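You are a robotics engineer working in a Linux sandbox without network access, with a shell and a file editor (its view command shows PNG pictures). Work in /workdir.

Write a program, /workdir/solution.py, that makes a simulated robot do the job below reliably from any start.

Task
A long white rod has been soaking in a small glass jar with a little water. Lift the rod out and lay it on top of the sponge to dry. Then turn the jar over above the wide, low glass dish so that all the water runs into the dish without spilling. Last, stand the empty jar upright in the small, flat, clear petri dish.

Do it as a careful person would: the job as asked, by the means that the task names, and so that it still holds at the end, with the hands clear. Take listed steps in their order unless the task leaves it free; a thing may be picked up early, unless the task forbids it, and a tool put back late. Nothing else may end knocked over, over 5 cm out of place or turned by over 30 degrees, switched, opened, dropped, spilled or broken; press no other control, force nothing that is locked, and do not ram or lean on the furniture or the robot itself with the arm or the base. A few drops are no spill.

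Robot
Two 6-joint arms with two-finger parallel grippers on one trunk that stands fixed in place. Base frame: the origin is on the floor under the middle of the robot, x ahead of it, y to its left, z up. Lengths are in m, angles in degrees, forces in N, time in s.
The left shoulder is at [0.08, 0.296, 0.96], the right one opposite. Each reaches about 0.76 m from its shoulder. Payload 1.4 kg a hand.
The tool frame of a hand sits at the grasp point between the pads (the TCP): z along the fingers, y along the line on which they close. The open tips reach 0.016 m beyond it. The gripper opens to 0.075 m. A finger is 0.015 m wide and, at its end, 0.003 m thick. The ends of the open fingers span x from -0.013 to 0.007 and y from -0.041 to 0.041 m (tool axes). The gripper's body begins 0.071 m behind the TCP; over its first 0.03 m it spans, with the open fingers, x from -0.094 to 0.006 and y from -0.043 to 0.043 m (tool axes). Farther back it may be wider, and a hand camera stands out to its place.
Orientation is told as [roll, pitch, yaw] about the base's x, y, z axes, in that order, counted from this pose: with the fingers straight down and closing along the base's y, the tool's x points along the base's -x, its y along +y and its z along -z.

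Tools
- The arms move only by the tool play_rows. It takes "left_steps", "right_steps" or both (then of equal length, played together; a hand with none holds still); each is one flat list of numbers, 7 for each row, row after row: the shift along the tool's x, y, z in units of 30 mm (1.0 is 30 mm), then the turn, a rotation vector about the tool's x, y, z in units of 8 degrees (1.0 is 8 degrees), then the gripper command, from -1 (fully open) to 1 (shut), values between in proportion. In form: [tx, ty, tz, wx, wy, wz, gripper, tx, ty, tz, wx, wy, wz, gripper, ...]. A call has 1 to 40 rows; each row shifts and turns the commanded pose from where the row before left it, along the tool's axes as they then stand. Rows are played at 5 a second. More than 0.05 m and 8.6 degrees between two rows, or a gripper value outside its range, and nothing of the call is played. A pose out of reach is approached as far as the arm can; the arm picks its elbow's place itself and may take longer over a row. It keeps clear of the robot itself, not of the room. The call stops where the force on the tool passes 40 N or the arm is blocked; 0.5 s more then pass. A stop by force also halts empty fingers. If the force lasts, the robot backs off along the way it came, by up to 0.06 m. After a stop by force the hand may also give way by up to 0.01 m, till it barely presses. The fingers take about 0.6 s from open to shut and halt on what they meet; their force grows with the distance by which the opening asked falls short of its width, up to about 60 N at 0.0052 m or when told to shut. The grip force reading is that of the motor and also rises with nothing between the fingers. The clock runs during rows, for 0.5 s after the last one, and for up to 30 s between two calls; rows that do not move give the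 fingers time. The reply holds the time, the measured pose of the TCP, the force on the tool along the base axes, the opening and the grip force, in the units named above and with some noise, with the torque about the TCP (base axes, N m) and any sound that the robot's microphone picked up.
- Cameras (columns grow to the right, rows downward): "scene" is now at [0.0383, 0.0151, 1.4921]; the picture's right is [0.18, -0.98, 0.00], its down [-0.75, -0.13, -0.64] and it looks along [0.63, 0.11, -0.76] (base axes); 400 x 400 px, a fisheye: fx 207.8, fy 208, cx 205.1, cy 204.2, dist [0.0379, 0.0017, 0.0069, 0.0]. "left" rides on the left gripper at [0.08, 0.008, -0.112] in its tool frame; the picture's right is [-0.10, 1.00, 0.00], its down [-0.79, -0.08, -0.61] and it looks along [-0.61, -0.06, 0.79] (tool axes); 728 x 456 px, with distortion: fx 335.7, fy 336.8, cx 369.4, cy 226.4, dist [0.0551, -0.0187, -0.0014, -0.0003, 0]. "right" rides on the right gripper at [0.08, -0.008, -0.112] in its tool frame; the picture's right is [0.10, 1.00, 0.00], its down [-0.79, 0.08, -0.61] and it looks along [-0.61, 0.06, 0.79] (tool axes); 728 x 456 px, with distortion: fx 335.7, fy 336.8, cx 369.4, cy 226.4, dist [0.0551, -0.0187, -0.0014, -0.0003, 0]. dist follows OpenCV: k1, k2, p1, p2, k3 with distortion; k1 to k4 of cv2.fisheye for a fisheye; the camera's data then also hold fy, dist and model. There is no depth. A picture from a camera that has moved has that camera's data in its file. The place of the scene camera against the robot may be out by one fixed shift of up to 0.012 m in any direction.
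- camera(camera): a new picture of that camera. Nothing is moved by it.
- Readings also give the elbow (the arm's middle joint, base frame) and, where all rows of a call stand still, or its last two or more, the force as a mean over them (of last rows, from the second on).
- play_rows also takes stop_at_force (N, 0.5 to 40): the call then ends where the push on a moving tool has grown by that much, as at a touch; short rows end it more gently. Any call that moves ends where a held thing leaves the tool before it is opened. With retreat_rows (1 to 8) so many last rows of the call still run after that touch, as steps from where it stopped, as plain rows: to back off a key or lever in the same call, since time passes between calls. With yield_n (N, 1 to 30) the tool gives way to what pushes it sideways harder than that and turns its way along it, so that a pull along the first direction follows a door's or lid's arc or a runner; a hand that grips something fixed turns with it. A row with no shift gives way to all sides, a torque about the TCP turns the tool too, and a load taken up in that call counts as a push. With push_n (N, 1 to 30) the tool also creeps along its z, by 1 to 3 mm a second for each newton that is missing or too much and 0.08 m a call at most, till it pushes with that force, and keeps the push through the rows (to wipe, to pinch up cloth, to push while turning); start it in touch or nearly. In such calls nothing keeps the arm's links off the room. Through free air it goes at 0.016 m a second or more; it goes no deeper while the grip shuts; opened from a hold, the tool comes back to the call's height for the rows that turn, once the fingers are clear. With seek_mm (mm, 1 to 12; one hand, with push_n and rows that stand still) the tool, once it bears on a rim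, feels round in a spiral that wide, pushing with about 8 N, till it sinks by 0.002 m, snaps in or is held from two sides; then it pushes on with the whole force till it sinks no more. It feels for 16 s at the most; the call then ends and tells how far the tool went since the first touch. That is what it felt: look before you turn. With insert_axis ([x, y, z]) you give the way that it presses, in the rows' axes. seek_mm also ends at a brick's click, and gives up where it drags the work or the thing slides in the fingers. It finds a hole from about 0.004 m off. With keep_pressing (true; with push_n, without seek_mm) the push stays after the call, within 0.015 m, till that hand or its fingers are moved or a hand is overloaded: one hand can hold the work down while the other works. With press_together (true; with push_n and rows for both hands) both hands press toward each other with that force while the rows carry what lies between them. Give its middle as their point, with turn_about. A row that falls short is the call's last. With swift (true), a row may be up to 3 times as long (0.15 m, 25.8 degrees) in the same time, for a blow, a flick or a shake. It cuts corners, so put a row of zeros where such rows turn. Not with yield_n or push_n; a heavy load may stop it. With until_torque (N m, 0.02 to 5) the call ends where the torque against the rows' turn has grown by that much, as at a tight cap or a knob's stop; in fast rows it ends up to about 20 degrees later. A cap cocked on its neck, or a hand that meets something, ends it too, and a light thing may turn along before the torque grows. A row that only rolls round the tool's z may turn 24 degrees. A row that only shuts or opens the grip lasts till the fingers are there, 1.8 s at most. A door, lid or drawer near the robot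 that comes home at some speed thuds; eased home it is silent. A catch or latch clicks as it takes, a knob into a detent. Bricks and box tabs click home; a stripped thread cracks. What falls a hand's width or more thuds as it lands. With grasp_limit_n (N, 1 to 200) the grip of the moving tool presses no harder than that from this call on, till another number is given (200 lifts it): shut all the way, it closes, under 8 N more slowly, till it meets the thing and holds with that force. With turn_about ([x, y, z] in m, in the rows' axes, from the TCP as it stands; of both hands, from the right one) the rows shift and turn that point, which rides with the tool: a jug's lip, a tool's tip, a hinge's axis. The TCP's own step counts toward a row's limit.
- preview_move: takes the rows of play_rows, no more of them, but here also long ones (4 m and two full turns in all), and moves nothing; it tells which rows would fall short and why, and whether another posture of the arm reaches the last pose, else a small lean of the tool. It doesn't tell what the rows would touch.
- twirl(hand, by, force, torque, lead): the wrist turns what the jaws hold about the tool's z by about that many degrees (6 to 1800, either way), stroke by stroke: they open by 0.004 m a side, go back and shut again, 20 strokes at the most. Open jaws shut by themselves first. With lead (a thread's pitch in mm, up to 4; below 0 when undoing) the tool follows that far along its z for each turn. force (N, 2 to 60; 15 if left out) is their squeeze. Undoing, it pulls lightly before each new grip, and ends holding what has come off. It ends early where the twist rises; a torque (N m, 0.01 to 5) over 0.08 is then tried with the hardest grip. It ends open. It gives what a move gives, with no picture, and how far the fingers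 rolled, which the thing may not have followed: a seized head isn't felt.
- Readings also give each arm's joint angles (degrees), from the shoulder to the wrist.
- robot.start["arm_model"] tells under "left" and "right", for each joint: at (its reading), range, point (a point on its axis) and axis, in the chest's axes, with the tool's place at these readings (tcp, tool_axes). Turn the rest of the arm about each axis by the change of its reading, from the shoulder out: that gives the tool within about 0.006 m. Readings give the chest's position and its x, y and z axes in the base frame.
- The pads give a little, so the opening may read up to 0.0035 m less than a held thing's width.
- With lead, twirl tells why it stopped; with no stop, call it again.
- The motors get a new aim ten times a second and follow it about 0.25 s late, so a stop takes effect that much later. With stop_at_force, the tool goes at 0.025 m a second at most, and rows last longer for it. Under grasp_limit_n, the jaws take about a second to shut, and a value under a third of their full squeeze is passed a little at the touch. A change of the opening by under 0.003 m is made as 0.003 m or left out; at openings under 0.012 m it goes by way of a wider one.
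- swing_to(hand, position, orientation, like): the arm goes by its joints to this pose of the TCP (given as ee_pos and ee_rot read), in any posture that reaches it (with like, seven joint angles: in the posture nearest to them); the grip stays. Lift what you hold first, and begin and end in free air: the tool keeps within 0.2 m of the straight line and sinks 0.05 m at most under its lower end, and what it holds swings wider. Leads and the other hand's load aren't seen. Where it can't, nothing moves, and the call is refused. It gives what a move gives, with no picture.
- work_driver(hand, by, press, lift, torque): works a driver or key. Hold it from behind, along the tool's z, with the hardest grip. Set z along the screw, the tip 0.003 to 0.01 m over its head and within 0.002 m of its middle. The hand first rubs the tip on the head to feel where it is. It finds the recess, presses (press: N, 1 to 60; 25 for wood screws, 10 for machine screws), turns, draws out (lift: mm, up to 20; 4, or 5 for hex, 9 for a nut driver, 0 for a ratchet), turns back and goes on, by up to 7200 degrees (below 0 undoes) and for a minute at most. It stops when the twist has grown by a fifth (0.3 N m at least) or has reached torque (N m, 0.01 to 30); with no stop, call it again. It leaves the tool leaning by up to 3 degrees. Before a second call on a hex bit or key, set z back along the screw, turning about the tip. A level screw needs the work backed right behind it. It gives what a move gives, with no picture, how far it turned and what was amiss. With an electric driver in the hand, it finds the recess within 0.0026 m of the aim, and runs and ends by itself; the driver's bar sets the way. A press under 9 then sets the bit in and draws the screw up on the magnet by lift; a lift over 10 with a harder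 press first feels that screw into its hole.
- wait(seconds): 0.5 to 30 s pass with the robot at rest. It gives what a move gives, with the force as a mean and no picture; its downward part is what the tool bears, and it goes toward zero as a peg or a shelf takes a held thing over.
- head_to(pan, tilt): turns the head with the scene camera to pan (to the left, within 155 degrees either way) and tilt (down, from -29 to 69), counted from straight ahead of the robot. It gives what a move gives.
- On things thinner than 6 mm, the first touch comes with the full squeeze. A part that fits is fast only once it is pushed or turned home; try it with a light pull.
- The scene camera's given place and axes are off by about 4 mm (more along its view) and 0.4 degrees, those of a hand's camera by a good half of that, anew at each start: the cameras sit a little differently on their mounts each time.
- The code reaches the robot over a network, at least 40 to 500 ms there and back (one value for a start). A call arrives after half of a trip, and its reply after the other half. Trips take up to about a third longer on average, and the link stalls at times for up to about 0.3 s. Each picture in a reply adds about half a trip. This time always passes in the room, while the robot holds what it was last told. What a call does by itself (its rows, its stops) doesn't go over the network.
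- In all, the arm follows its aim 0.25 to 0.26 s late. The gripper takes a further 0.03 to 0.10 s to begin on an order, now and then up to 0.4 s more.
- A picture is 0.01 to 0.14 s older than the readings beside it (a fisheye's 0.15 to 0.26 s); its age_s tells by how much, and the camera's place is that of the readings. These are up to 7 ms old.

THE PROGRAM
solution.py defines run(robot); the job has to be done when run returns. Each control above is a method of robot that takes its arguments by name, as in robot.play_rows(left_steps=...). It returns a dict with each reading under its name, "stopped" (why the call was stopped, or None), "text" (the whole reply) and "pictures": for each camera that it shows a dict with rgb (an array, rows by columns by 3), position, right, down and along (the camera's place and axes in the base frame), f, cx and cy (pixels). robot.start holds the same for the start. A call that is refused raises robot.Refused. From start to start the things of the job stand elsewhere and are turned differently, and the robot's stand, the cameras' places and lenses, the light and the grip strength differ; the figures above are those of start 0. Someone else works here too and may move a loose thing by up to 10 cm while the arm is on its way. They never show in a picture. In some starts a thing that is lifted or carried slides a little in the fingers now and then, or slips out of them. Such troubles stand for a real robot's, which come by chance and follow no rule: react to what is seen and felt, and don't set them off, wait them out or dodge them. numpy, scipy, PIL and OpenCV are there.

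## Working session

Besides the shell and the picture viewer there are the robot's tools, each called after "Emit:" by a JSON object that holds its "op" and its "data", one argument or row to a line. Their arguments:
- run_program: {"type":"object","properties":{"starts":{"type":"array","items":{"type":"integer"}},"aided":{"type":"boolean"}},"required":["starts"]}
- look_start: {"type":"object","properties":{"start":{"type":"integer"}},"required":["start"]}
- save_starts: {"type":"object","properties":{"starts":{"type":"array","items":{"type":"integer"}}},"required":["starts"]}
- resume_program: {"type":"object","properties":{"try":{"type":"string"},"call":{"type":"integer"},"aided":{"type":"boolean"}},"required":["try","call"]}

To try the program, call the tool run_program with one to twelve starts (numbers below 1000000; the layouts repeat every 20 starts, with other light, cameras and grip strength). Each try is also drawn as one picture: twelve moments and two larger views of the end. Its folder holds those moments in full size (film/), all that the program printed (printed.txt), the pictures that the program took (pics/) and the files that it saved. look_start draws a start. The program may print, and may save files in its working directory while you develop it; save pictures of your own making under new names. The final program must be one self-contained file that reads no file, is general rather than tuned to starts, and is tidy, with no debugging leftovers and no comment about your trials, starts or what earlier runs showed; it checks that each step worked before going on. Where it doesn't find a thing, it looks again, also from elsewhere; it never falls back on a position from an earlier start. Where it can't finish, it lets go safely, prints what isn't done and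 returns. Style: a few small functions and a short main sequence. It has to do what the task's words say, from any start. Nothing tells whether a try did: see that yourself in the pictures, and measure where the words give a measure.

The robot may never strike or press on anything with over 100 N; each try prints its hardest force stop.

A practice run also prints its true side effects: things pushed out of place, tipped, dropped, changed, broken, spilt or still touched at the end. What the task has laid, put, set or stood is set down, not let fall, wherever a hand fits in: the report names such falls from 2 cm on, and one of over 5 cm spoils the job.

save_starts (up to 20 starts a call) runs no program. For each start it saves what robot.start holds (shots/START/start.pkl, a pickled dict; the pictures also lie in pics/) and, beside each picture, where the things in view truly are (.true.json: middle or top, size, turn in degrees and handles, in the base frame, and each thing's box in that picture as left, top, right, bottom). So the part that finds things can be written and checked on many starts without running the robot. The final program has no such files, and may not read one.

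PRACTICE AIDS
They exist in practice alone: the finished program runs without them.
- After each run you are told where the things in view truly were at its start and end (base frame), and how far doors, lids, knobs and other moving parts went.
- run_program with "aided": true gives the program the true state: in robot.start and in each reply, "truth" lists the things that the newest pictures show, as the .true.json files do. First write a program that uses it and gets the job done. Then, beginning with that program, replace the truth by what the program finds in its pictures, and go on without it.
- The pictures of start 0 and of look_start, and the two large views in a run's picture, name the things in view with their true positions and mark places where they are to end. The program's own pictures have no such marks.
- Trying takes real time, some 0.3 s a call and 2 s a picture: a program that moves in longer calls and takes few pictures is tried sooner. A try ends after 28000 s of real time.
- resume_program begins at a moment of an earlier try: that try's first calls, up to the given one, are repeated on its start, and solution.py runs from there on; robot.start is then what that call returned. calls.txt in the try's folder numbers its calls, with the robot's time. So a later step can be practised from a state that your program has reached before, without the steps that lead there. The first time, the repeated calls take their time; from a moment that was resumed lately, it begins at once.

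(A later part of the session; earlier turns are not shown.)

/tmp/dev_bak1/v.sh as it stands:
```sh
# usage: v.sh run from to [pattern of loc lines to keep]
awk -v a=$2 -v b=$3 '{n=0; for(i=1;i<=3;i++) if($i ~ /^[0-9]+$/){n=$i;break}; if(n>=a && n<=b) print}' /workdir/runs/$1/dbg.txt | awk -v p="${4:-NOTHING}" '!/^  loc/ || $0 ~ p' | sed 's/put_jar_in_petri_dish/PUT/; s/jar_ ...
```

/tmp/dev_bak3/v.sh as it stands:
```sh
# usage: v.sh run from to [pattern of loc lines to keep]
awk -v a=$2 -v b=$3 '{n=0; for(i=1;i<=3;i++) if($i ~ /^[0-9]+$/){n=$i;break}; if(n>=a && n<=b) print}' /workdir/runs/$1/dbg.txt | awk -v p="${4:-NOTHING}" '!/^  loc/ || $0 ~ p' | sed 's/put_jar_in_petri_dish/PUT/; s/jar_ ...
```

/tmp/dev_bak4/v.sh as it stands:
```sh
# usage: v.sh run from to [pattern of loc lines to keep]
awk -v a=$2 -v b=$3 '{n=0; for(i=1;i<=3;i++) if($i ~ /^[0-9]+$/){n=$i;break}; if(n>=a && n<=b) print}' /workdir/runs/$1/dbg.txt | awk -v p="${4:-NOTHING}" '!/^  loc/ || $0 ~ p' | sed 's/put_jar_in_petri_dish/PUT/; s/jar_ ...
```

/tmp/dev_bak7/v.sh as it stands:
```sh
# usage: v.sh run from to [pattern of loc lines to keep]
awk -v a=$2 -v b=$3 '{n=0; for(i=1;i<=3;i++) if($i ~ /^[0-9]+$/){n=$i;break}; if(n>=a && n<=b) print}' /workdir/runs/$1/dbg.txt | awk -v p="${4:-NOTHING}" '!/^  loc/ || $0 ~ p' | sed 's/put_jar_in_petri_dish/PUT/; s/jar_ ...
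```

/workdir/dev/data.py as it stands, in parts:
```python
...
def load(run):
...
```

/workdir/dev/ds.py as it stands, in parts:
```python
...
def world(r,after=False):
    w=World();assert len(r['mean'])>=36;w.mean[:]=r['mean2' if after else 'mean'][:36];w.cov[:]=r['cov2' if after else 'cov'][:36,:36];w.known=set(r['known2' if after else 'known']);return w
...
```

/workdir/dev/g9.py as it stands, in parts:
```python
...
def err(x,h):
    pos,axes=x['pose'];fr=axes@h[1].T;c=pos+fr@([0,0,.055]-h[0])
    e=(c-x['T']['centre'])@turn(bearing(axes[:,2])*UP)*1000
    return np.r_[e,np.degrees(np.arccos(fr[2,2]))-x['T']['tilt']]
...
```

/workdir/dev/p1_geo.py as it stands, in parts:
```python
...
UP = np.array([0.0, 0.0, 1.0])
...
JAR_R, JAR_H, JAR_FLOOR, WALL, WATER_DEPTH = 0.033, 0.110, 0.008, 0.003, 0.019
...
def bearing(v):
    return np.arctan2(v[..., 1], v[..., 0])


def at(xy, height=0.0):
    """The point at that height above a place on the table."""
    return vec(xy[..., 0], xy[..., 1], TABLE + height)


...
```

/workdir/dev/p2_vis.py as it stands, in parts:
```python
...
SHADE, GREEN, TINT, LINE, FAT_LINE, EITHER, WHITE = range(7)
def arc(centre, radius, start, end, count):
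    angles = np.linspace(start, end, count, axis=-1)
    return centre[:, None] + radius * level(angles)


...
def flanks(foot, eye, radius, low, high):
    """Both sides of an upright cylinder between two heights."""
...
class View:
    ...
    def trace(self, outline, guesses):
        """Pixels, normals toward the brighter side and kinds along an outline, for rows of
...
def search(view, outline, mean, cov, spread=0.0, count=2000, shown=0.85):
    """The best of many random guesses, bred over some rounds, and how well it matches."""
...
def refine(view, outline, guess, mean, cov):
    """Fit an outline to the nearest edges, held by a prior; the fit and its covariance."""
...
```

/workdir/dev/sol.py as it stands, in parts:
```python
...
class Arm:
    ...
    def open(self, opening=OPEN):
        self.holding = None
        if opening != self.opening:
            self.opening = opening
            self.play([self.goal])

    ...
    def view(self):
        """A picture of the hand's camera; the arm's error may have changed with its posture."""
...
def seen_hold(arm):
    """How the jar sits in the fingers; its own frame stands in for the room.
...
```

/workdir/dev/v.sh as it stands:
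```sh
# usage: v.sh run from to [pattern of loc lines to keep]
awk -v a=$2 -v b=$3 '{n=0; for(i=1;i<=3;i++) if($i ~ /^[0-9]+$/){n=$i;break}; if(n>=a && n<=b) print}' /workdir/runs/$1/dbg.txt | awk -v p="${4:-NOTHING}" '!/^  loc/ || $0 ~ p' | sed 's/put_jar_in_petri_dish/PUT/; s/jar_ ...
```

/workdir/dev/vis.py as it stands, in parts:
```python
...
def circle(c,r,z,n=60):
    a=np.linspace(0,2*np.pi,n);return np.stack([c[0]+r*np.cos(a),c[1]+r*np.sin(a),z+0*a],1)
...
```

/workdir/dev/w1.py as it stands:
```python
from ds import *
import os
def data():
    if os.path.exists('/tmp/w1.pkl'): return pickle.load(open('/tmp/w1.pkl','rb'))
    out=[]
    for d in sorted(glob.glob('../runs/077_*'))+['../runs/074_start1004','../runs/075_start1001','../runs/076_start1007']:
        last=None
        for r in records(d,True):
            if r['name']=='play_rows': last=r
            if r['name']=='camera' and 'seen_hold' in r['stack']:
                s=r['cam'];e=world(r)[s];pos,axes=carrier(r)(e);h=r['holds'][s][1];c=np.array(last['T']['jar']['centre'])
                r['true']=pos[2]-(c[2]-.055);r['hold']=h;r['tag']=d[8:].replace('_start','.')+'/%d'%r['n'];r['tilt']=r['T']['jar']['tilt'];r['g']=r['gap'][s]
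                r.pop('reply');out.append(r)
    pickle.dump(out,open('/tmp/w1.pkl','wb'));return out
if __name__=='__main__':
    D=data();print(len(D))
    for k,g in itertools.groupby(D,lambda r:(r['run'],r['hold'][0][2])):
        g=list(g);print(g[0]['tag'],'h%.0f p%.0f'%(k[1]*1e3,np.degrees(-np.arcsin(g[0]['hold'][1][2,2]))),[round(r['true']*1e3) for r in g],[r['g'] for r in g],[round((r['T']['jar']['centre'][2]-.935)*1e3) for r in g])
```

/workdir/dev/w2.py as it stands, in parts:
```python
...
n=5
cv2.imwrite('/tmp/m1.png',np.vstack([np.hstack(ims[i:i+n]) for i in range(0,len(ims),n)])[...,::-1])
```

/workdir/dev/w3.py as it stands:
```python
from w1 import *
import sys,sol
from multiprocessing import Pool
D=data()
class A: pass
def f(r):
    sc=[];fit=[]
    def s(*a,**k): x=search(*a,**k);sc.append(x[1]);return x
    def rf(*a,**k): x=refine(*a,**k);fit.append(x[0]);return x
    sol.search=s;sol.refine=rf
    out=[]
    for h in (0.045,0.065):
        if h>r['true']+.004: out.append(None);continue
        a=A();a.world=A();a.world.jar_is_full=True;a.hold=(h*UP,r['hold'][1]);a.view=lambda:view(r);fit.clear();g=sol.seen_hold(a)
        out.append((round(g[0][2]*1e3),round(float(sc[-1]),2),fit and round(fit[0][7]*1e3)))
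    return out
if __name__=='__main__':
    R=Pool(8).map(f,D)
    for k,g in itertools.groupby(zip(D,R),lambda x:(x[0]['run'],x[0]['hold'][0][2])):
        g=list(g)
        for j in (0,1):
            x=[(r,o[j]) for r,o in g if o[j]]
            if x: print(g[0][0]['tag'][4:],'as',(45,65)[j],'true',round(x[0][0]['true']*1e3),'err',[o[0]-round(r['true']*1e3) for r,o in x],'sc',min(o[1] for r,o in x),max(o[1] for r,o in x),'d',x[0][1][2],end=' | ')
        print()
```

```bash
cd /workdir/dev; time python3 w3.py 2>&1 | cut -c1-260
```

```text
200/64 as 45 true 104 err [2, 1, 2, 1, 2] sc 0.49 0.55 d 19 | 200/64 as 65 true 104 err [2, 0, 2, -24, -41] sc 0.47 0.57 d 18 | 
200/107 as 45 true 90 err [2, 2, 2, 2, 3, 2] sc 0.52 0.56 d 19 | 200/107 as 65 true 90 err [2, 2, 2, 2, 2, 1] sc 0.52 0.56 d 18 | 
200/152 as 45 true 78 err [-1, -1, -1, -1, -1] sc 0.55 0.63 d 16 | 200/152 as 65 true 78 err [-1, -1, -1, -1, -1] sc 0.56 0.62 d 16 | 
200/194 as 45 true 51 err [-1, -1, -1, -1, -1] sc 0.64 0.79 d 15 | 
201/71 as 45 true 101 err [-4, -5, -6, -6, -6] sc 0.5 0.54 d 19 | 201/71 as 65 true 101 err [-5, -5, -6, -6, -7] sc 0.49 0.54 d 18 | 
201/115 as 45 true 90 err [-22, -5, -8, -24, -5] sc 0.5 0.6 d 21 | 201/115 as 65 true 90 err [-22, -5, -23, -24, -6] sc 0.52 0.62 d 21 | 
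201/156 as 45 true 73 err [0, -2, -9, -2, -24] sc 0.48 0.63 d 21 | 201/156 as 65 true 73 err [0, -2, -1, -2, -10] sc 0.52 0.63 d 21 | 
201/203 as 45 true 53 err [4, 4, 3, 1, 1] sc 0.57 0.71 d 21 | 
202/65 as 45 true 104 err [-5, -2, -37, -29] sc 0.39 0.49 d 19 | 202/65 as 65 true 104 err [-5, -3, -3, -28] sc 0.45 0.5 d 18 | 
202/101 as 45 true 87 err [-4, -3, -3, -21] sc 0.48 0.53 d 19 | 202/101 as 65 true 87 err [-4, -11, -12, -21] sc 0.48 0.53 d 19 | 
202/135 as 45 true 72 err [-1, -1, -1, -1] sc 0.56 0.68 d 22 | 202/135 as 65 true 72 err [-1, -1, -1, -1] sc 0.59 0.66 d 22 | 
202/173 as 45 true 56 err [-1, -1, 0, -1] sc 0.61 0.76 d 21 | 
204/65 as 45 true 100 err [1, -35, 1, 1, 2] sc 0.5 0.58 d 19 | 204/65 as 65 true 100 err [1, 1, 1, 1, 1] sc 0.53 0.58 d 18 | 
204/107 as 45 true 87 err [2, 2, 2, 2, -27] sc 0.51 0.56 d 19 | 204/107 as 65 true 87 err [-17, 2, 2, 2, 3] sc 0.52 0.56 d 27 | 
204/149 as 45 true 107 err [-40, -52, 1, 2, -48] sc 0.49 0.53 d 27 | 204/149 as 65 true 107 err [0, -37, 1, 1, -9] sc 0.48 0.56 d 18 | 
204/187 as 45 true 59 err [-2, -1, -1, -2, -2] sc 0.68 0.76 d 16 | 
206/70 as 45 true 94 err [-1, -2, -3, -5, -4] sc 0.5 0.55 d 19 | 206/70 as 65 true 94 err [-1, -2, -4, -6, -4] sc 0.5 0.56 d 18 | 
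206/111 as 45 true 82 err [-19, -5, -22, -1, -25] sc 0.49 0.59 d 19 | 206/111 as 65 true 82 err [-19, -21, -7, -22, -3] sc 0.5 0.58 d 19 | 
206/154 as 45 true 66 err [1, 0, -2, -11, -4] sc 0.6 0.77 d 21 | 206/154 as 65 true 66 err [1, 0, -2, -3, -4] sc 0.59 0.76 d 21 | 
206/197 as 45 true 49 err [-2, -1, -2, -2, -3] sc 0.6 0.76 d 21 | 
209/69 as 45 true 98 err [1, 2, 2, 2, 3] sc 0.5 0.55 d 19 | 209/69 as 65 true 98 err [0, 1, 1, 2, 3] sc 0.51 0.56 d 18 | 
209/112 as 45 true 83 err [-5, -25, 0, 0, -19] sc 0.5 0.56 d 13 | 209/112 as 65 true 83 err [-1, 0, 0, 0, 10] sc 0.5 0.6 d 17 | 
209/153 as 45 true 64 err [-2, -2, 0, -1, 0] sc 0.67 0.84 d 16 | 209/153 as 65 true 64 err [-2, -2, 0, -1, 0] sc 0.62 0.83 d 16 | 
209/197 as 45 true 46 err [1, 2, 3, 4, 3] sc 0.6 0.79 d 17 | 
210/71 as 45 true 104 err [2, 3, 2, 2] sc 0.49 0.54 d 19 | 210/71 as 65 true 104 err [2, 2, 1, 1] sc 0.49 0.53 d 18 | 
210/110 as 45 true 93 err [3, 3, 2, 2] sc 0.52 0.57 d 19 | 210/110 as 65 true 93 err [2, 3, 1, 1] sc 0.52 0.56 d 18 | 
210/159 as 45 true 78 err [1, 3, 0, 3] sc 0.52 0.58 d 16 | 210/159 as 65 true 78 err [1, 0, 0, 0] sc 0.53 0.59 d 16 | 
210/202 as 45 true 49 err [0, -1, -2, -3] sc 0.65 0.79 d 16 | 
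213/67 as 45 true 100 err [0, 0, 0, 0, 0, -1] sc 0.48 0.54 d 19 | 213/67 as 65 true 100 err [0, -1, -1, -1, -1, -1] sc 0.51 0.55 d 18 | 
213/111 as 45 true 84 err [-26, 0, 0, 0, -2, -28] sc 0.49 0.57 d 13 | 213/111 as 65 true 84 err [-18, -1, -1, 0, -2, -3] sc 0.49 0.57 d 15 | 
213/156 as 45 true 73 err [0, -1, -1, -1, -2, -2] sc 0.58 0.73 d 19 | 213/156 as 65 true 73 err [0, -1, -1, -1, -2, -2] sc 0.6 0.75 d 19 | 
213/202 as 45 true 56 err [1, 0, -1, -2, -2] sc 0.63 0.82 d 18 | 
1004/4 as 45 true 43 err [2, 1, 1, 0, -1] sc 0.54 0.78 d 19 | 
1001/4 as 45 true 60 err [-13, -13, -13, -13, -41] sc 0.38 0.69 d 16 | 1001/4 as 65 true 99 err [-40] sc 0.37 0.37 d 21 | 
1007/4 as 45 true 68 err [-3, -2, -3] sc 0.54 0.78 d 19 | 1007/4 as 65 true 68 err [-3, -3, -4] sc 0.55 0.8 d 19 | 
1007/40 as 45 true 50 err [-3, -3, -3, -3] sc 0.59 0.67 d 20 | 
real	3m2.308s
user	5m50.554s
sys	0m5.585s
```

```bash
cd /workdir/dev; cat > w4.py <<'P'
from w1 import *
import sys,sol
from multiprocessing import Pool
D=data()
class A: pass
def gauge(r,h):
    sc=[];fit=[];ol=[]
    def s(*a,**k): x=search(*a,**k);sc.append(x[1]);ol.append((a[0],a[1]));return x
    def rf(*a,**k): x=refine(*a,**k);fit.append(x[0]);return x
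    sol.search=s;sol.refine=rf
    a=A();a.world=A();a.world.jar_is_full=True;a.hold=(h*UP,r['hold'][1]);a.view=lambda:view(r);g=sol.seen_hold(a)
    return g[0][2],sc[0],fit[0],ol[0]
ims=[]
for tag,k in [('200/64',4),('201/115',0),('202/65',2),('204/149',1),('206/111',0),('213/111',5)]:
    i=[j for j,r in enumerate(D) if r['tag'].endswith(tag)][0]+k;r=D[i]
    for h in (0.065 if tag=='200/64' else 0.045,r['true']-.003):
        z,sc,fit,(v,ol)=gauge(r,h)
        im=cv2.resize(np.ascontiguousarray(r['pic']['rgb']),None,fx=2,fy=2)
        im=np.clip((im.astype(float)-im.mean()*0.8)*3+100,0,255).astype(np.uint8)
        for u,w in v.trace(ol,fit[None])[0][0]: cv2.circle(im,(int(2*u+.5),int(2*w+.5)),1,(255,0,0),-1)
        im=np.ascontiguousarray(im[::-1,::-1][250:850,528:928]);cv2.putText(im,'%s t%.0f f%.0f %.2f'%(tag,r['true']*1e3,z*1e3,sc),(5,20),0,.6,(255,0,0),2);ims.append(im)
        print(tag,round(h*1e3),round(z*1e3),round(sc,3),(fit*[1e3,1e3,1e3,57,57,57,1e3,1e3]).round(1))
cv2.imwrite('/tmp/m1.png',np.vstack([np.hstack(ims[i:i+4]) for i in range(0,len(ims),4)])[...,::-1])
P
python3 w4.py
```

```text
200/64 65 63 0.474 [-0.5  0.1  0.   0.1  0.3  0.  -2.  20. ]
200/64 101 104 0.553 [-0.6 -0.   0.6  0.2 -0.  -0.  -2.5 16.7]
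201/115 45 68 0.595 [ 2.1 -0.9 -0.   0.  -0.5  0.  29.1 20.8]
201/115 87 87 0.54 [ 2.3 -0.9 -0.   0.  -0.3  0.  -0.  19.1]
202/65 45 65 0.385 [ 1.3 -0.  -0.1 -0.1  0.3 -0.  26.3 21.9]
202/65 99 99 0.471 [ 0.8 -0.1 -0.1  0.  -0.5  0.   0.  19.2]
204/149 45 55 0.494 [  4.9  -0.8   0.    0.   -4.3   0.  -15.9  19.7]
204/149 104 105 0.589 [ 5.7 -0.9  0.5  0.2 -2.7  0.   1.  17.1]
206/111 45 63 0.586 [ -0.7  -1.5  -0.1  -0.1   0.4  -0.  -24.   18.7]
206/111 79 84 0.553 [-1.1 -1.6  0.1  0.  -0.6 -0.  -4.9 21.6]
213/111 45 59 0.5 [ 0.4 -1.  -0.1 -0.3  3.4 -0.  20.2 20.4]
213/111 84 84 0.487 [-1.4 -1.3  0.   0.1  0.2 -0.   0.4 18.1]
```

View /tmp/m1.png

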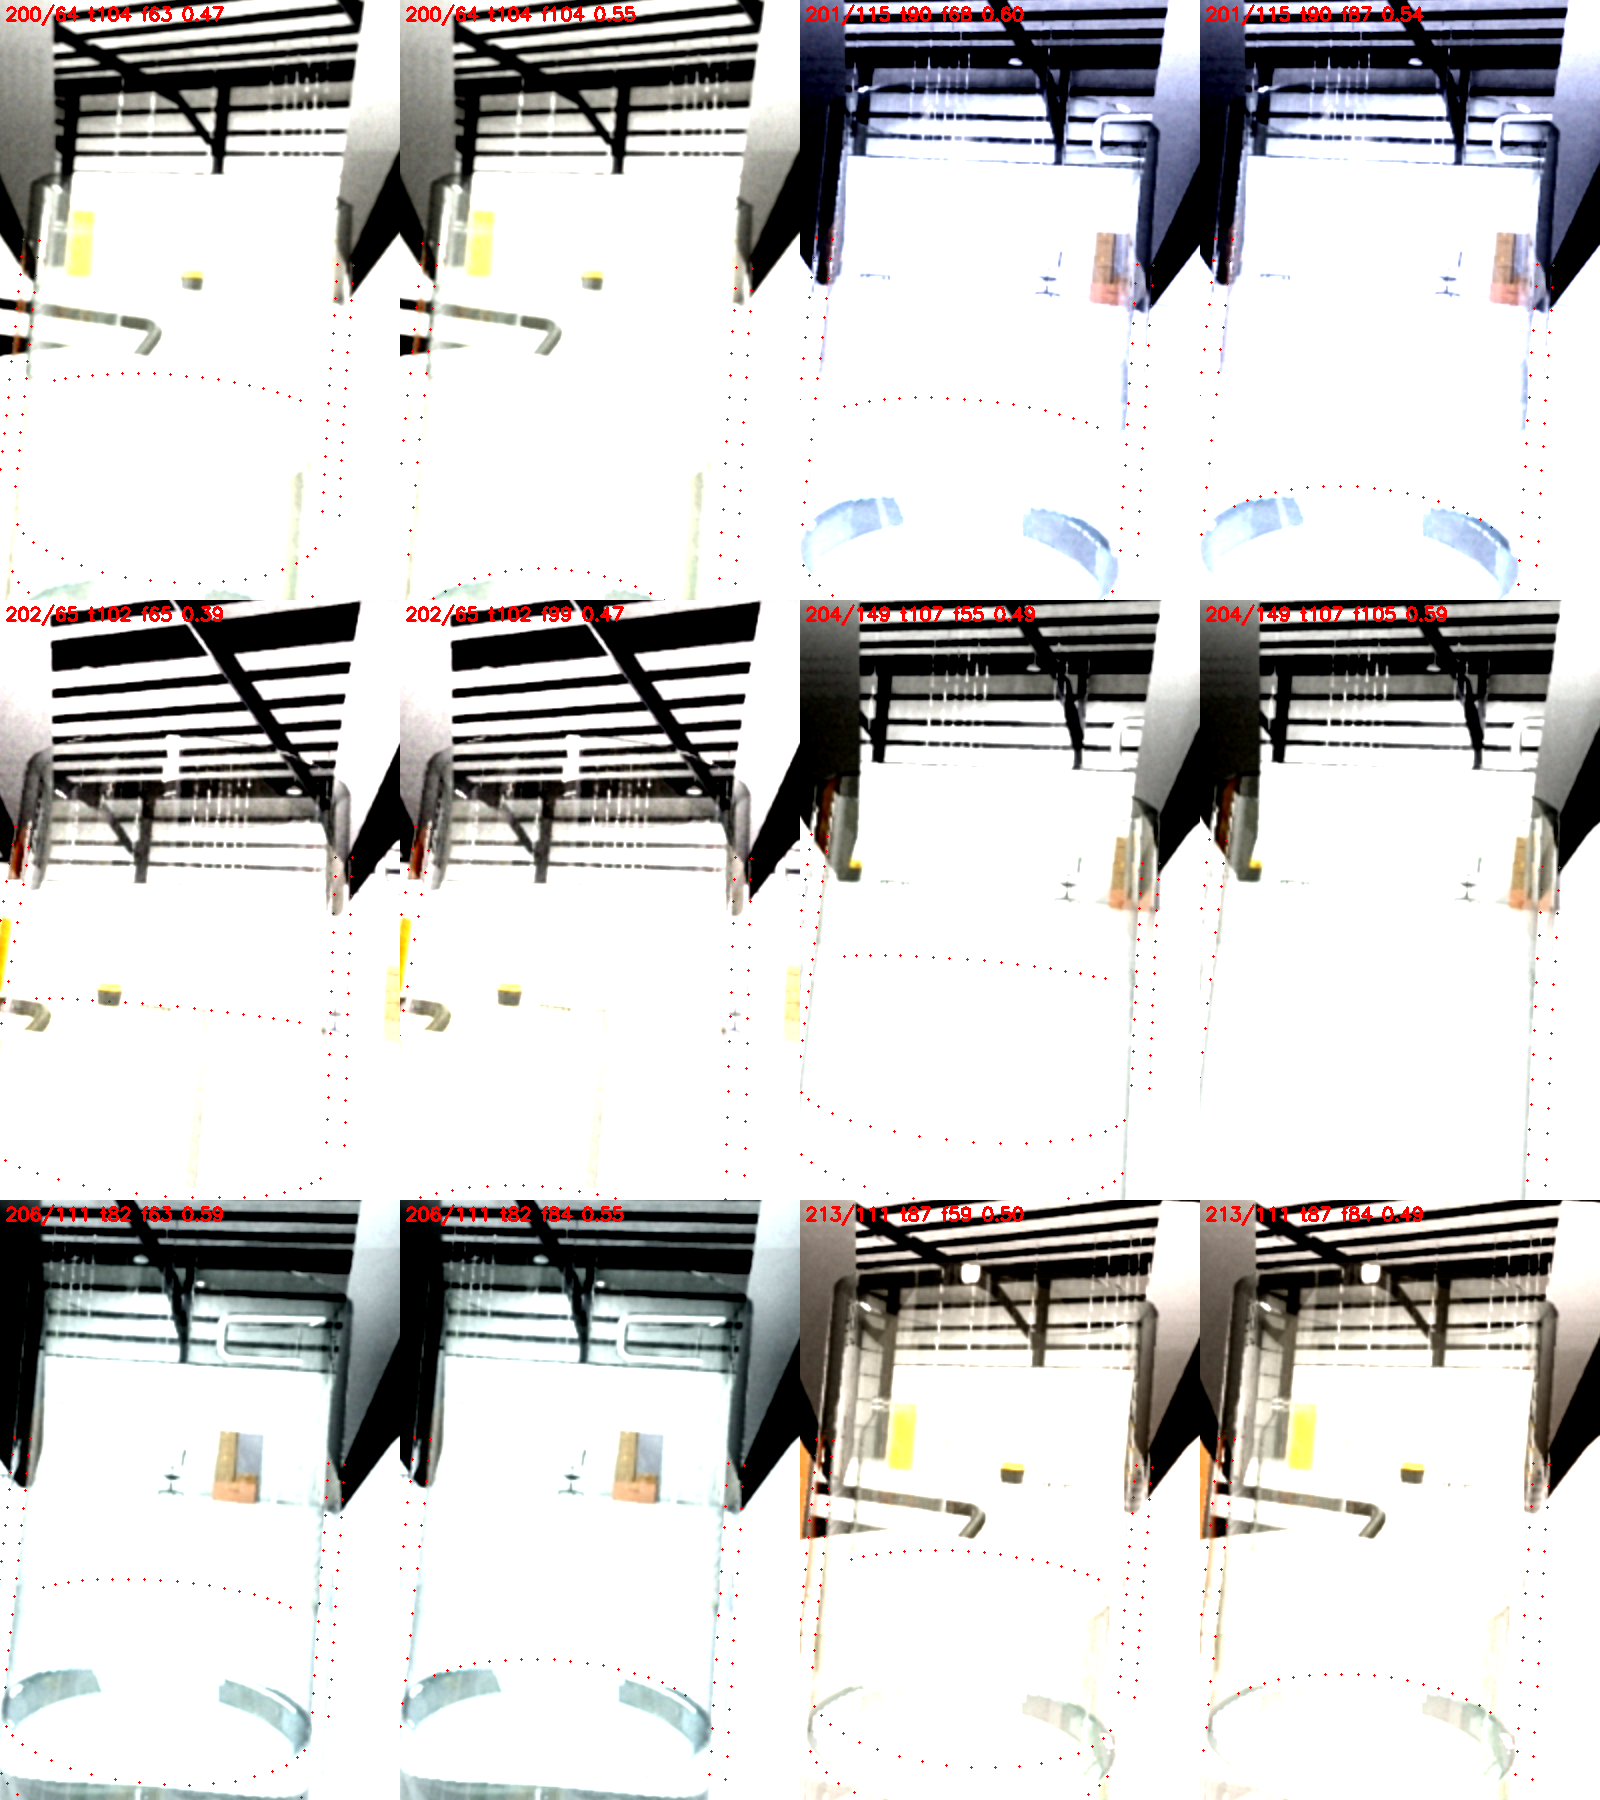

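```bash
cd /workdir/dev; cat > w5.py <<'P'
from w1 import *
import sys,sol
from multiprocessing import Pool
D=data()
class A: pass
V=sys.argv[1]
def held(height, state, eye):
    slide, depth = state[:, :1], state[:, 1:]
    foot, grip = at(np.zeros(2), -abs(slide[:, 0])), height + abs(slide)
    near, span = bearing(eye - foot), (np.maximum(grip - 0.062, 0.012), grip - 0.004)
    arcs = [(0, -1.1, 1.1,18), (JAR_FLOOR, -1.1, 1.1,18), (JAR_FLOOR + depth, 2.0, 2 * np.pi - 2.0,18)]
    if 'n' in V: arcs+=[(JAR_FLOOR + depth,-1.1,1.1,18)]
    if 'f' in V: arcs+=[(JAR_FLOOR + depth, 2.0, 2 * np.pi - 2.0,17)]
    return (flanks(foot, eye, JAR_R, *span) + flanks(foot, eye, JAR_R - WALL, *span)
            + [(arc(foot + z * UP, JAR_R - WALL, near + start, near + end, n), SHADE) for z, start, end,n in arcs])
sol.held_jar_outline=held
def f(r):
    sc=[];fit=[]
    def s(*a,**k): x=search(*a,**k);sc.append(x[1]);return x
    def rf(*a,**k): x=refine(*a,**k);fit.append(x[0]);return x
    sol.search=s;sol.refine=rf
    h=0.045
    a=A();a.world=A();a.world.jar_is_full=True;a.hold=(h*UP,r['hold'][1]);a.view=lambda:view(r);fit.clear();g=sol.seen_hold(a)
    return (round(g[0][2]*1e3),round(float(sc[-1]),2),fit and round(fit[0][7]*1e3))
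if __name__=='__main__':
    R=Pool(2).map(f,D)
    e=np.array([o[0]-r['true']*1e3 for r,o in zip(D,R)]);print(V,'bad',(abs(e)>9).sum(),len(e),'minsc',np.percentile([o[1] for o in R],[0,5,50]))
    for k,g in itertools.groupby(zip(D,R),lambda x:(x[0]['run'],x[0]['hold'][0][2])):
        x=list(g)
        if max(abs(o[0]-r['true']*1e3) for r,o in x)>6: print('  ',x[0][0]['tag'][4:],'true',round(x[0][0]['true']*1e3),'err',[o[0]-round(r['true']*1e3) for r,o in x],'sc',[o[1] for r,o in x],'d',x[0][1][2])
P
time (for v in n f nf; do python3 w5.py $v; done)
```

```text
n bad 22 173 minsc [0.34 0.43 0.52]
   200/107 true 90 err [-44, 2, 2, 2, 3, 2] sc [0.48, 0.5, 0.51, 0.46, 0.45, 0.5] d 26
   200/152 true 78 err [-1, -1, -1, -9, -1] sc [0.61, 0.61, 0.54, 0.44, 0.48] d 16
   201/156 true 73 err [-8, -2, -10, -2, -31] sc [0.63, 0.64, 0.6, 0.53, 0.48] d 13
   202/65 true 104 err [-61, -2, -3, -39] sc [0.38, 0.44, 0.37, 0.4] d 23
   202/101 true 87 err [-2, -1, -1, -17] sc [0.5, 0.49, 0.47, 0.44] d 20
   204/65 true 100 err [1, -52, 1, 2, -44] sc [0.49, 0.5, 0.47, 0.47, 0.41] d 19
   204/149 true 107 err [-47, -46, 1, 1, -56] sc [0.46, 0.43, 0.46, 0.41, 0.47] d 19
   206/111 true 82 err [2, -3, -8, 0, -32] sc [0.56, 0.54, 0.51, 0.45, 0.45] d 21
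   206/154 true 66 err [1, -1, -2, -11, -4] sc [0.75, 0.76, 0.73, 0.57, 0.59] d 21
   209/112 true 83 err [-1, 0, 3, 0, -28] sc [0.57, 0.59, 0.5, 0.48, 0.45] d 17
   210/71 true 104 err [-42, 3, 2, -40] sc [0.46, 0.45, 0.42, 0.41] d 18
   213/111 true 84 err [1, 0, 0, -1, 0, -23] sc [0.52, 0.53, 0.53, 0.49, 0.47, 0.45] d 19
   1001/4 true 60 err [-13, -13, -13, -13, -54] sc [0.64, 0.6, 0.62, 0.65, 0.34] d 16
f bad 12 173 minsc [0.41 0.49 0.59]
   201/115 true 90 err [-3, -4, -6, -10, -5] sc [0.56, 0.56, 0.53, 0.49, 0.55] d 19
   201/156 true 73 err [0, -10, -9, -2, -24] sc [0.64, 0.6, 0.61, 0.49, 0.55] d 21
   202/101 true 87 err [-3, -2, -2, -8] sc [0.57, 0.55, 0.55, 0.48] d 19
   204/149 true 107 err [1, 1, 2, 2, -51] sc [0.61, 0.61, 0.53, 0.5, 0.48] d 19
   206/111 true 82 err [-19, 0, -5, -2, -7] sc [0.54, 0.57, 0.54, 0.49, 0.49] d 19
   206/154 true 66 err [1, 0, -2, -3, -12] sc [0.76, 0.75, 0.71, 0.61, 0.62] d 21
   213/111 true 84 err [2, -1, 0, 0, -2, -24] sc [0.53, 0.59, 0.58, 0.52, 0.53, 0.51] d 19
   1001/4 true 60 err [-13, -13, -13, -13, -52] sc [0.72, 0.68, 0.69, 0.64, 0.41] d 16
nf bad 10 173 minsc [0.36 0.44 0.54]
   201/156 true 73 err [0, -2, -2, -2, -11] sc [0.64, 0.65, 0.62, 0.49, 0.6] d 21
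   202/65 true 104 err [-4, -1, -61, -2] sc [0.45, 0.44, 0.42, 0.4] d 20
   204/65 true 100 err [2, -54, 2, 2, 2] sc [0.53, 0.5, 0.5, 0.48, 0.48] d 19
   204/149 true 107 err [1, 1, 2, 2, -56] sc [0.49, 0.51, 0.47, 0.44, 0.43] d 19
   206/111 true 82 err [2, 0, -4, 0, -10] sc [0.57, 0.57, 0.54, 0.47, 0.52] d 21
   1004/4 true 43 err [2, 0, 1, 0, -8] sc [0.74, 0.65, 0.64, 0.66, 0.47] d 19
   1001/4 true 60 err [-13, -13, -13, -13, -53] sc [0.67, 0.64, 0.65, 0.63, 0.36] d 16
real	6m2.662s
user	11m43.231s
sys	0m3.142s
```

```bash
cd /workdir/dev; python3 - <<'P'
from w1 import *
D=data();ims=[]
for r in D:
    if r['tag'].startswith('075'):
        print(r['tag'],r['true'],r['g'],r['T']['jar']['centre'],r['tilt'])
        im=np.ascontiguousarray(r['pic']['rgb'][::-1,::-1][76:456,204:524]);cv2.putText(im,'%s %.0f'%(r['tag'][4:],r['true']*1e3),(5,20),0,.6,(255,0,0),2);ims.append(im)
cv2.imwrite('/tmp/m1.png',np.hstack(ims)[...,::-1])
P
sh v.sh 075_start1001 0 30
```

```text
075.1001/4 0.06027330217108495 0.0627 [0.637, -0.014, 0.996] 0
075.1001/6 0.05947246819910179 0.0627 [0.598, 0.003, 0.995] 1
075.1001/8 0.06012235202717342 0.0627 [0.557, 0.017, 0.994] 1
075.1001/10 0.05967316098602671 0.0627 [0.517, 0.031, 0.995] 1
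075.1001/12 0.09903332318049118 0.0634 [0.478, 0.052, 0.971] 7
== 1 172.2 _run>test
== 2 172.2 _run>test>lift_jar
 ~ 2 rod jar [0.636, -0.015, 0.953] tilt 1
== 3 175.8 _run>test>empty_jar>pour>carry
 ~ 3 rod jar [0.637, -0.014, 0.996] tilt 0
 gauge 4 [0.66] was 45 hold [-1.9 -1.4 48. ] pitch 30.5 roll 0.4 jar at [ 0.641 -0.011 0.998] tilt 2.8 gap 0.0627
 ~ 5 rod jar [0.598, 0.003, 0.995] tilt 1
 gauge 6 [0.6] was 45 hold [-2.3 -1.9 48. ] pitch 29.6 roll 0.2 jar at [0.601 0.007 0.996] tilt 4.1 gap 0.0627
 ~ 7 rod jar [0.557, 0.017, 0.994] tilt 1
 gauge 8 [0.66] was 45 hold [-2.4 -1.5 48.2] pitch 30.0 roll -0.0 jar at [0.56 0.021 0.996] tilt 3.7 gap 0.0627
 ~ 9 rod jar [0.517, 0.031, 0.995] tilt 1
 gauge 10 [0.69] was 45 hold [-2. -1.5 48. ] pitch 30.8 roll -0.1 jar at [0.52 0.035 0.997] tilt 2.9 gap 0.0627
 ~ 11 ring rod [0.507, 0.015, 0.915] tilt 85
 ~ 11 rod jar [0.478, 0.052, 0.971] tilt 7
 gauge 12 [0.36] was 45 hold [ 4. -0.5 52.2] pitch 29.8 roll 0.5 jar at [0.48 0.056 1.008] tilt 1.8 gap 0.0634
== 13 197.8 _run>test>empty_jar>pour
 ~ 14 ring rod [0.508, 0.015, 0.916] tilt 90
 ~ 14 rod jar [0.473, 0.053, 1.091] tilt 8
 ~ 15 rod jar [0.622, 0.115, 1.049] tilt 48
 settle 15 0 left [-2.1 1.2 -4.7] q [ 41. 51. 37. 20. 1. -46.]
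 ~ 17 rod jar [0.658, 0.154, 1.049] tilt 97
 ~ 18 rod jar [0.625, 0.174, 1.156] tilt 137
 ~ 20 rod jar [0.539, 0.118, 1.033] tilt 7
```

View /tmp/m1.png

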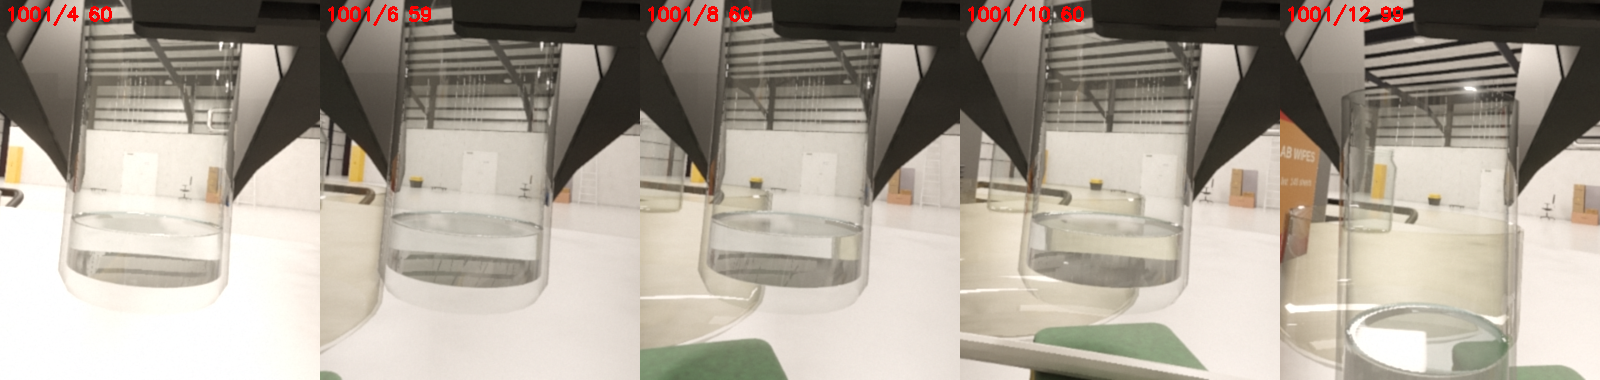

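```bash
cd /workdir/dev; cat g8.py; echo; cat g16.py; echo; cat g17.py; echo; cat g15.py
```

```text
"""dataset of pictures with the jar in the hand"""
from ds import *
import glob
D=[]
for d in sorted(glob.glob('../runs/04[01]*')+glob.glob('../runs/05*')):
    try:
        for r in records(d):
            s=r['cam']
            if s=='scene' or r['holds'][s][0]!='jar' or not .06<r['gap'][s]<.068 or 'jar' not in r['T']: continue
            if not any(t['name']=='rod jar' for t in r['reply'].get('truth',[])): continue
            pos,axes=carrier(r)(world(r,True)[s])
            kind='G' if 'gauge_jar' in r['stack'] else 'L' if 'look' in r['stack'] else 'S'
            D.append(dict(tag=d[8:].replace('_start','.')+'/%d'%r['n'],kind=kind,cam=s,pic=r['pic'],qs=r['qs'],home=r['home'],hold=r['holds'][s][1],hold2=r['holds2'][s][1],pose=(pos,axes),T=r['T']['jar']))
    except Exception as e: print(d,repr(e)[:80])
pickle.dump(D,open('g8.pkl','wb'))
import collections;print(len(D),collections.Counter((x['kind'],int(x['hold'][0][2]*100)) for x in D))

"""wide against narrow fits of the held jar"""
import sys
from ds import *
k=int(sys.argv.pop());import g9
def fit(x,sx,sp,count):
    v=view(x);hold=raised(x['hold'],-np.interp(x['hold'][0][2],[0.06,0.08],[0.006,0]))
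    v.carrier=partial(nudged,placed(at(np.zeros(2)),np.eye(3),hold));o,mean=partial(held_jar_outline,hold[0][2]),np.zeros(7)
    cov=np.diag([sx,0.002,0.002,0.7*DEG,sp*DEG,0.1*DEG,0.45*(JAR_H-hold[0][2])])**2
    g,s=search(v,o,mean,cov,count=count,shown=1.0);f=refine(v,o,g,mean,cov)[0]
    return s,raised(nudged(hold,f[:6]),abs(f[6]))
D=[x for x in pickle.load(open('g8.pkl','rb')) if x['kind']in'GS'][k::2]
out=[]
for x in D:
    (s1,h1),(s2,h2)=fit(x,.005,4,20000),fit(x,.002,4,10000)
    out.append(dict(tag=x['tag']+x['kind'],s1=s1,s2=s2,e0=g9.err(x,x['hold']),e1=g9.err(x,h1),e2=g9.err(x,h2),h=x['hold'],h1=h1,h2=h2))
pickle.dump(out,open('/tmp/g16_%d.pkl'%k,'wb'))

import pickle,numpy as np
O=sorted(pickle.load(open('/tmp/g16_0.pkl','rb'))+pickle.load(open('/tmp/g16_1.pkl','rb')),key=lambda o:o['tag'])
print(len(O))
for o in O:
    if abs(o['e1'][0]-o['e2'][0])>3 or abs(o['e1'][3]-o['e2'][3])>2.5: print(o['tag'],'wide %.2f x%.0f t%.0f | narrow %.2f x%.0f t%.0f | before x%.0f t%.0f'%(o['s1'],o['e1'][0],o['e1'][3],o['s2'],o['e2'][0],o['e2'][3],o['e0'][0],o['e0'][3]))

import sys
from ds import *
from mont import mont
ims=[];lab=[]
for d in sys.argv[1:]:
    for r in records(d):
        if 'gauge_jar' not in r['stack']: continue
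        h=r['holds2'][r['cam']][1]
        if h[0][2]<.08: continue
        v=view(r);o=partial(held_jar_outline,h[0][2]);v.carrier=partial(nudged,placed(at(np.zeros(2)),np.eye(3),h))
        ims.append(up(v,draw(v,o,np.zeros(7)))[60:,210:510]);lab.append('%s %d h%.0f'%(d[-3:],r['n'],h[0][2]*1000))
mont(ims[:10],'/tmp/a.png',5,lab[:10])
```

```bash
cd /workdir/dev; cat g9.py | head -30; cat > w6.py <<'P'
import sys
from ds import *
import sol,g9
from multiprocessing import Pool
D=[x for x in pickle.load(open('g8.pkl','rb')) if x['kind'] in 'G']
class A: pass
def mk(V):
  def held(height, state, eye):
    slide, depth = state[:, :1], state[:, 1:]
    foot, grip = at(np.zeros(2), -abs(slide[:, 0])), height + abs(slide)
    near, span = bearing(eye - foot), (np.maximum(grip - 0.062, 0.012), grip - 0.004)
    arcs = [(0, -1.1, 1.1,18), (JAR_FLOOR, -1.1, 1.1,18), (JAR_FLOOR + depth, 2.0, 2 * np.pi - 2.0,36 if 'f' in V else 18)]
    return (flanks(foot, eye, JAR_R, *span) + flanks(foot, eye, JAR_R - WALL, *span)
            + [(arc(foot + z * UP, JAR_R - WALL, near + start, near + end, n), SHADE) for z, start, end,n in arcs])
  return held
def f(x):
    out=[]
    for V in ('','f'):
        sol.held_jar_outline=mk(V);sc=[]
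        def s(*a,**k): y=search(*a,**k);sc.append(y[1]);return y
        sol.search=s
        a=A();a.world=A();a.world.jar_is_full=False;a.hold=x['hold'];a.view=lambda:view(x)
        out.append((g9.err(x,sol.seen_hold(a)),sc[0]))
    return out
if __name__=='__main__':
    print(len(D));R=Pool(2).map(f,D)
    for j in (0,1):
        E=np.array([r[j][0] for r in R]);print(j,'med',np.median(abs(E),0).round(1),'90',np.percentile(abs(E),90,0).round(1),'sc',np.percentile([r[j][1] for r in R],[0,5,50]))
    for x,r in zip(D,R):
        if abs(np.subtract(r[0][0],r[1][0])).max()>3 or abs(r[1][0][2])>8: print(x['tag'],round(x['hold'][0][2]*1e3),np.round(r[0][0]),round(r[0][1],2),np.round(r[1][0]),round(r[1][1],2))
P
time python3 w6.py
```

```text
import sys,os
from ds import *
from mont import mont
np.set_printoptions(precision=1,suppress=True,linewidth=170)
P=dict(far=1,inner=1,sp=4,sx=0.004,n=8000,rb=JAR_R-WALL,shown=1.0,wa=13,kinds='G',lo=0,hi=999,sz=0.03,show=0,ox=0.0,wide=1.1,top=0.004,zz=0.002)
for a in sys.argv[1:]:
    k,v=a.split('=');P[k]=v if k=='kinds' else float(v)
def outline(height,place,eye):
    slide=abs(place[:,2:])-P['ox']
    foot=at(place,-slide[:,0]);near=bearing(eye-foot)
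    span=np.maximum(height+slide-0.062,0.012),height+slide-P['top']
    c=flanks(foot,eye,JAR_R,*span)+(flanks(foot,eye,JAR_R-WALL,*span) if P['inner'] else [])
    c+=[(arc(foot+z*UP,r,near-P['wide'],near+P['wide'],int(P['wa'])),SHADE) for z,r in((0,P['rb']),(JAR_FLOOR,JAR_R-WALL))]
    if P['far']: c+=[(arc(foot+JAR_FLOOR*UP,JAR_R-WALL,near+2.0,near+2*np.pi-2.0,int(P['wa'])),SHADE)]
    return c
def gauge(x,hold):
    v=view(x);v.carrier=partial(nudged,placed(at(np.zeros(2)),np.eye(3),hold));o=partial(outline,hold[0][2])
    mean=np.zeros(9)
    cov=np.diag([P['sx'],0.002,P['zz'],0.7*DEG,P['sp']*DEG,0.1*DEG,1e-5,1e-5,P['sz']*(JAR_H-hold[0][2])/.065])**2
    g,s=search(v,o,mean,cov,count=int(P['n']),shown=P['shown'])
    f,c=refine(v,o,g,mean,cov)
    return s,raised(nudged(hold,f[:6]),abs(f[8])-P['ox']),v,f,o
def err(x,h):
    pos,axes=x['pose'];fr=axes@h[1].T;c=pos+fr@([0,0,.055]-h[0])
    e=(c-x['T']['centre'])@turn(bearing(axes[:,2])*UP)*1000
    return np.r_[e,np.degrees(np.arccos(fr[2,2]))-x['T']['tilt']]
def data(): return [x for x in pickle.load(open('g8.pkl','rb')) if x['kind'] in P['kinds'] and x['tag'][:3]!='043'][int(P['lo']):int(P['hi'])]
if __name__=='__main__':
    E=[];ims=[];lab=[]
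    for x in data():
114
0 med [2.2 2.7 2.4 0.4] 90 [8.7 6.2 5.8 1.8] sc [0.3 0.4 0.5]
1 med [2.4 2.6 2.4 0.4] 90 [9.  6.2 6.7 1.9] sc [0.3 0.4 0.5]
040.11/132 63 [ 1. -3.  3.  1.] 0.41 [ 1. -3.  3. -2.] 0.4
040.11/245 63 [ 1. -4.  3.  0.] 0.48 [ 6. -2. -0. -1.] 0.45
040.12/78 68 [ 3. -3.  3.  2.] 0.36 [ 1.  0.  4. -1.] 0.32
040.26/81 63 [-0. -4. -1.  1.] 0.6 [-3. -4.  8.  5.] 0.53
041.11/109 63 [ 0. -5. 12.  1.] 0.52 [ 1. -5.  3.  0.] 0.47
041.26/69 63 [ 1. -1. -1.  1.] 0.6 [-1. -1.  7.  4.] 0.57
041.26/169 63 [ 1. -3. -1.  0.] 0.42 [ 1. -3. -9.  0.] 0.4
051.3/79 45 [ 6. -1.  5.  4.] 0.53 [10. -1.  3.  3.] 0.5
052.5/111 65 [ 2. -3. 29. -7.] 0.34 [ 2. -3. 29. -7.] 0.32
052.5/127 65 [ 6. -1. 16.  1.] 0.5 [ 4. -1. 32.  1.] 0.45
053.11/111 45 [ 1. -4.  9. -0.] 0.46 [ 1. -4.  9. -0.] 0.43
053.12/106 65 [ 6. -2. -6.  1.] 0.38 [ 3.  1.  1. -1.] 0.34
055.106/88 45 [ 2. -1. 10. -0.] 0.41 [ 2. -1.  9. -0.] 0.36
055.117/92 75 [ 1. -4. -2. -0.] 0.38 [ 8. -2. -5.  0.] 0.37
055.118/78 45 [-1. -2. 43.  1.] 0.43 [-3. -2. 53.  1.] 0.41
055.118/217 45 [ 2. -3. -1. -0.] 0.48 [ 0. -3. 52. -1.] 0.43
056.122/120 96 [11.  4.  9. -0.] 0.45 [11.  4.  9. -0.] 0.39
057.123/81 45 [ 6. -2.  5. -3.] 0.47 [ 9. -3.  1. -1.] 0.48
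057.157/80 70 [11. -0. -9.  3.] 0.44 [16.  2. -4.  4.] 0.42
real	2m18.097s
user	4m16.931s
sys	0m2.857s
```

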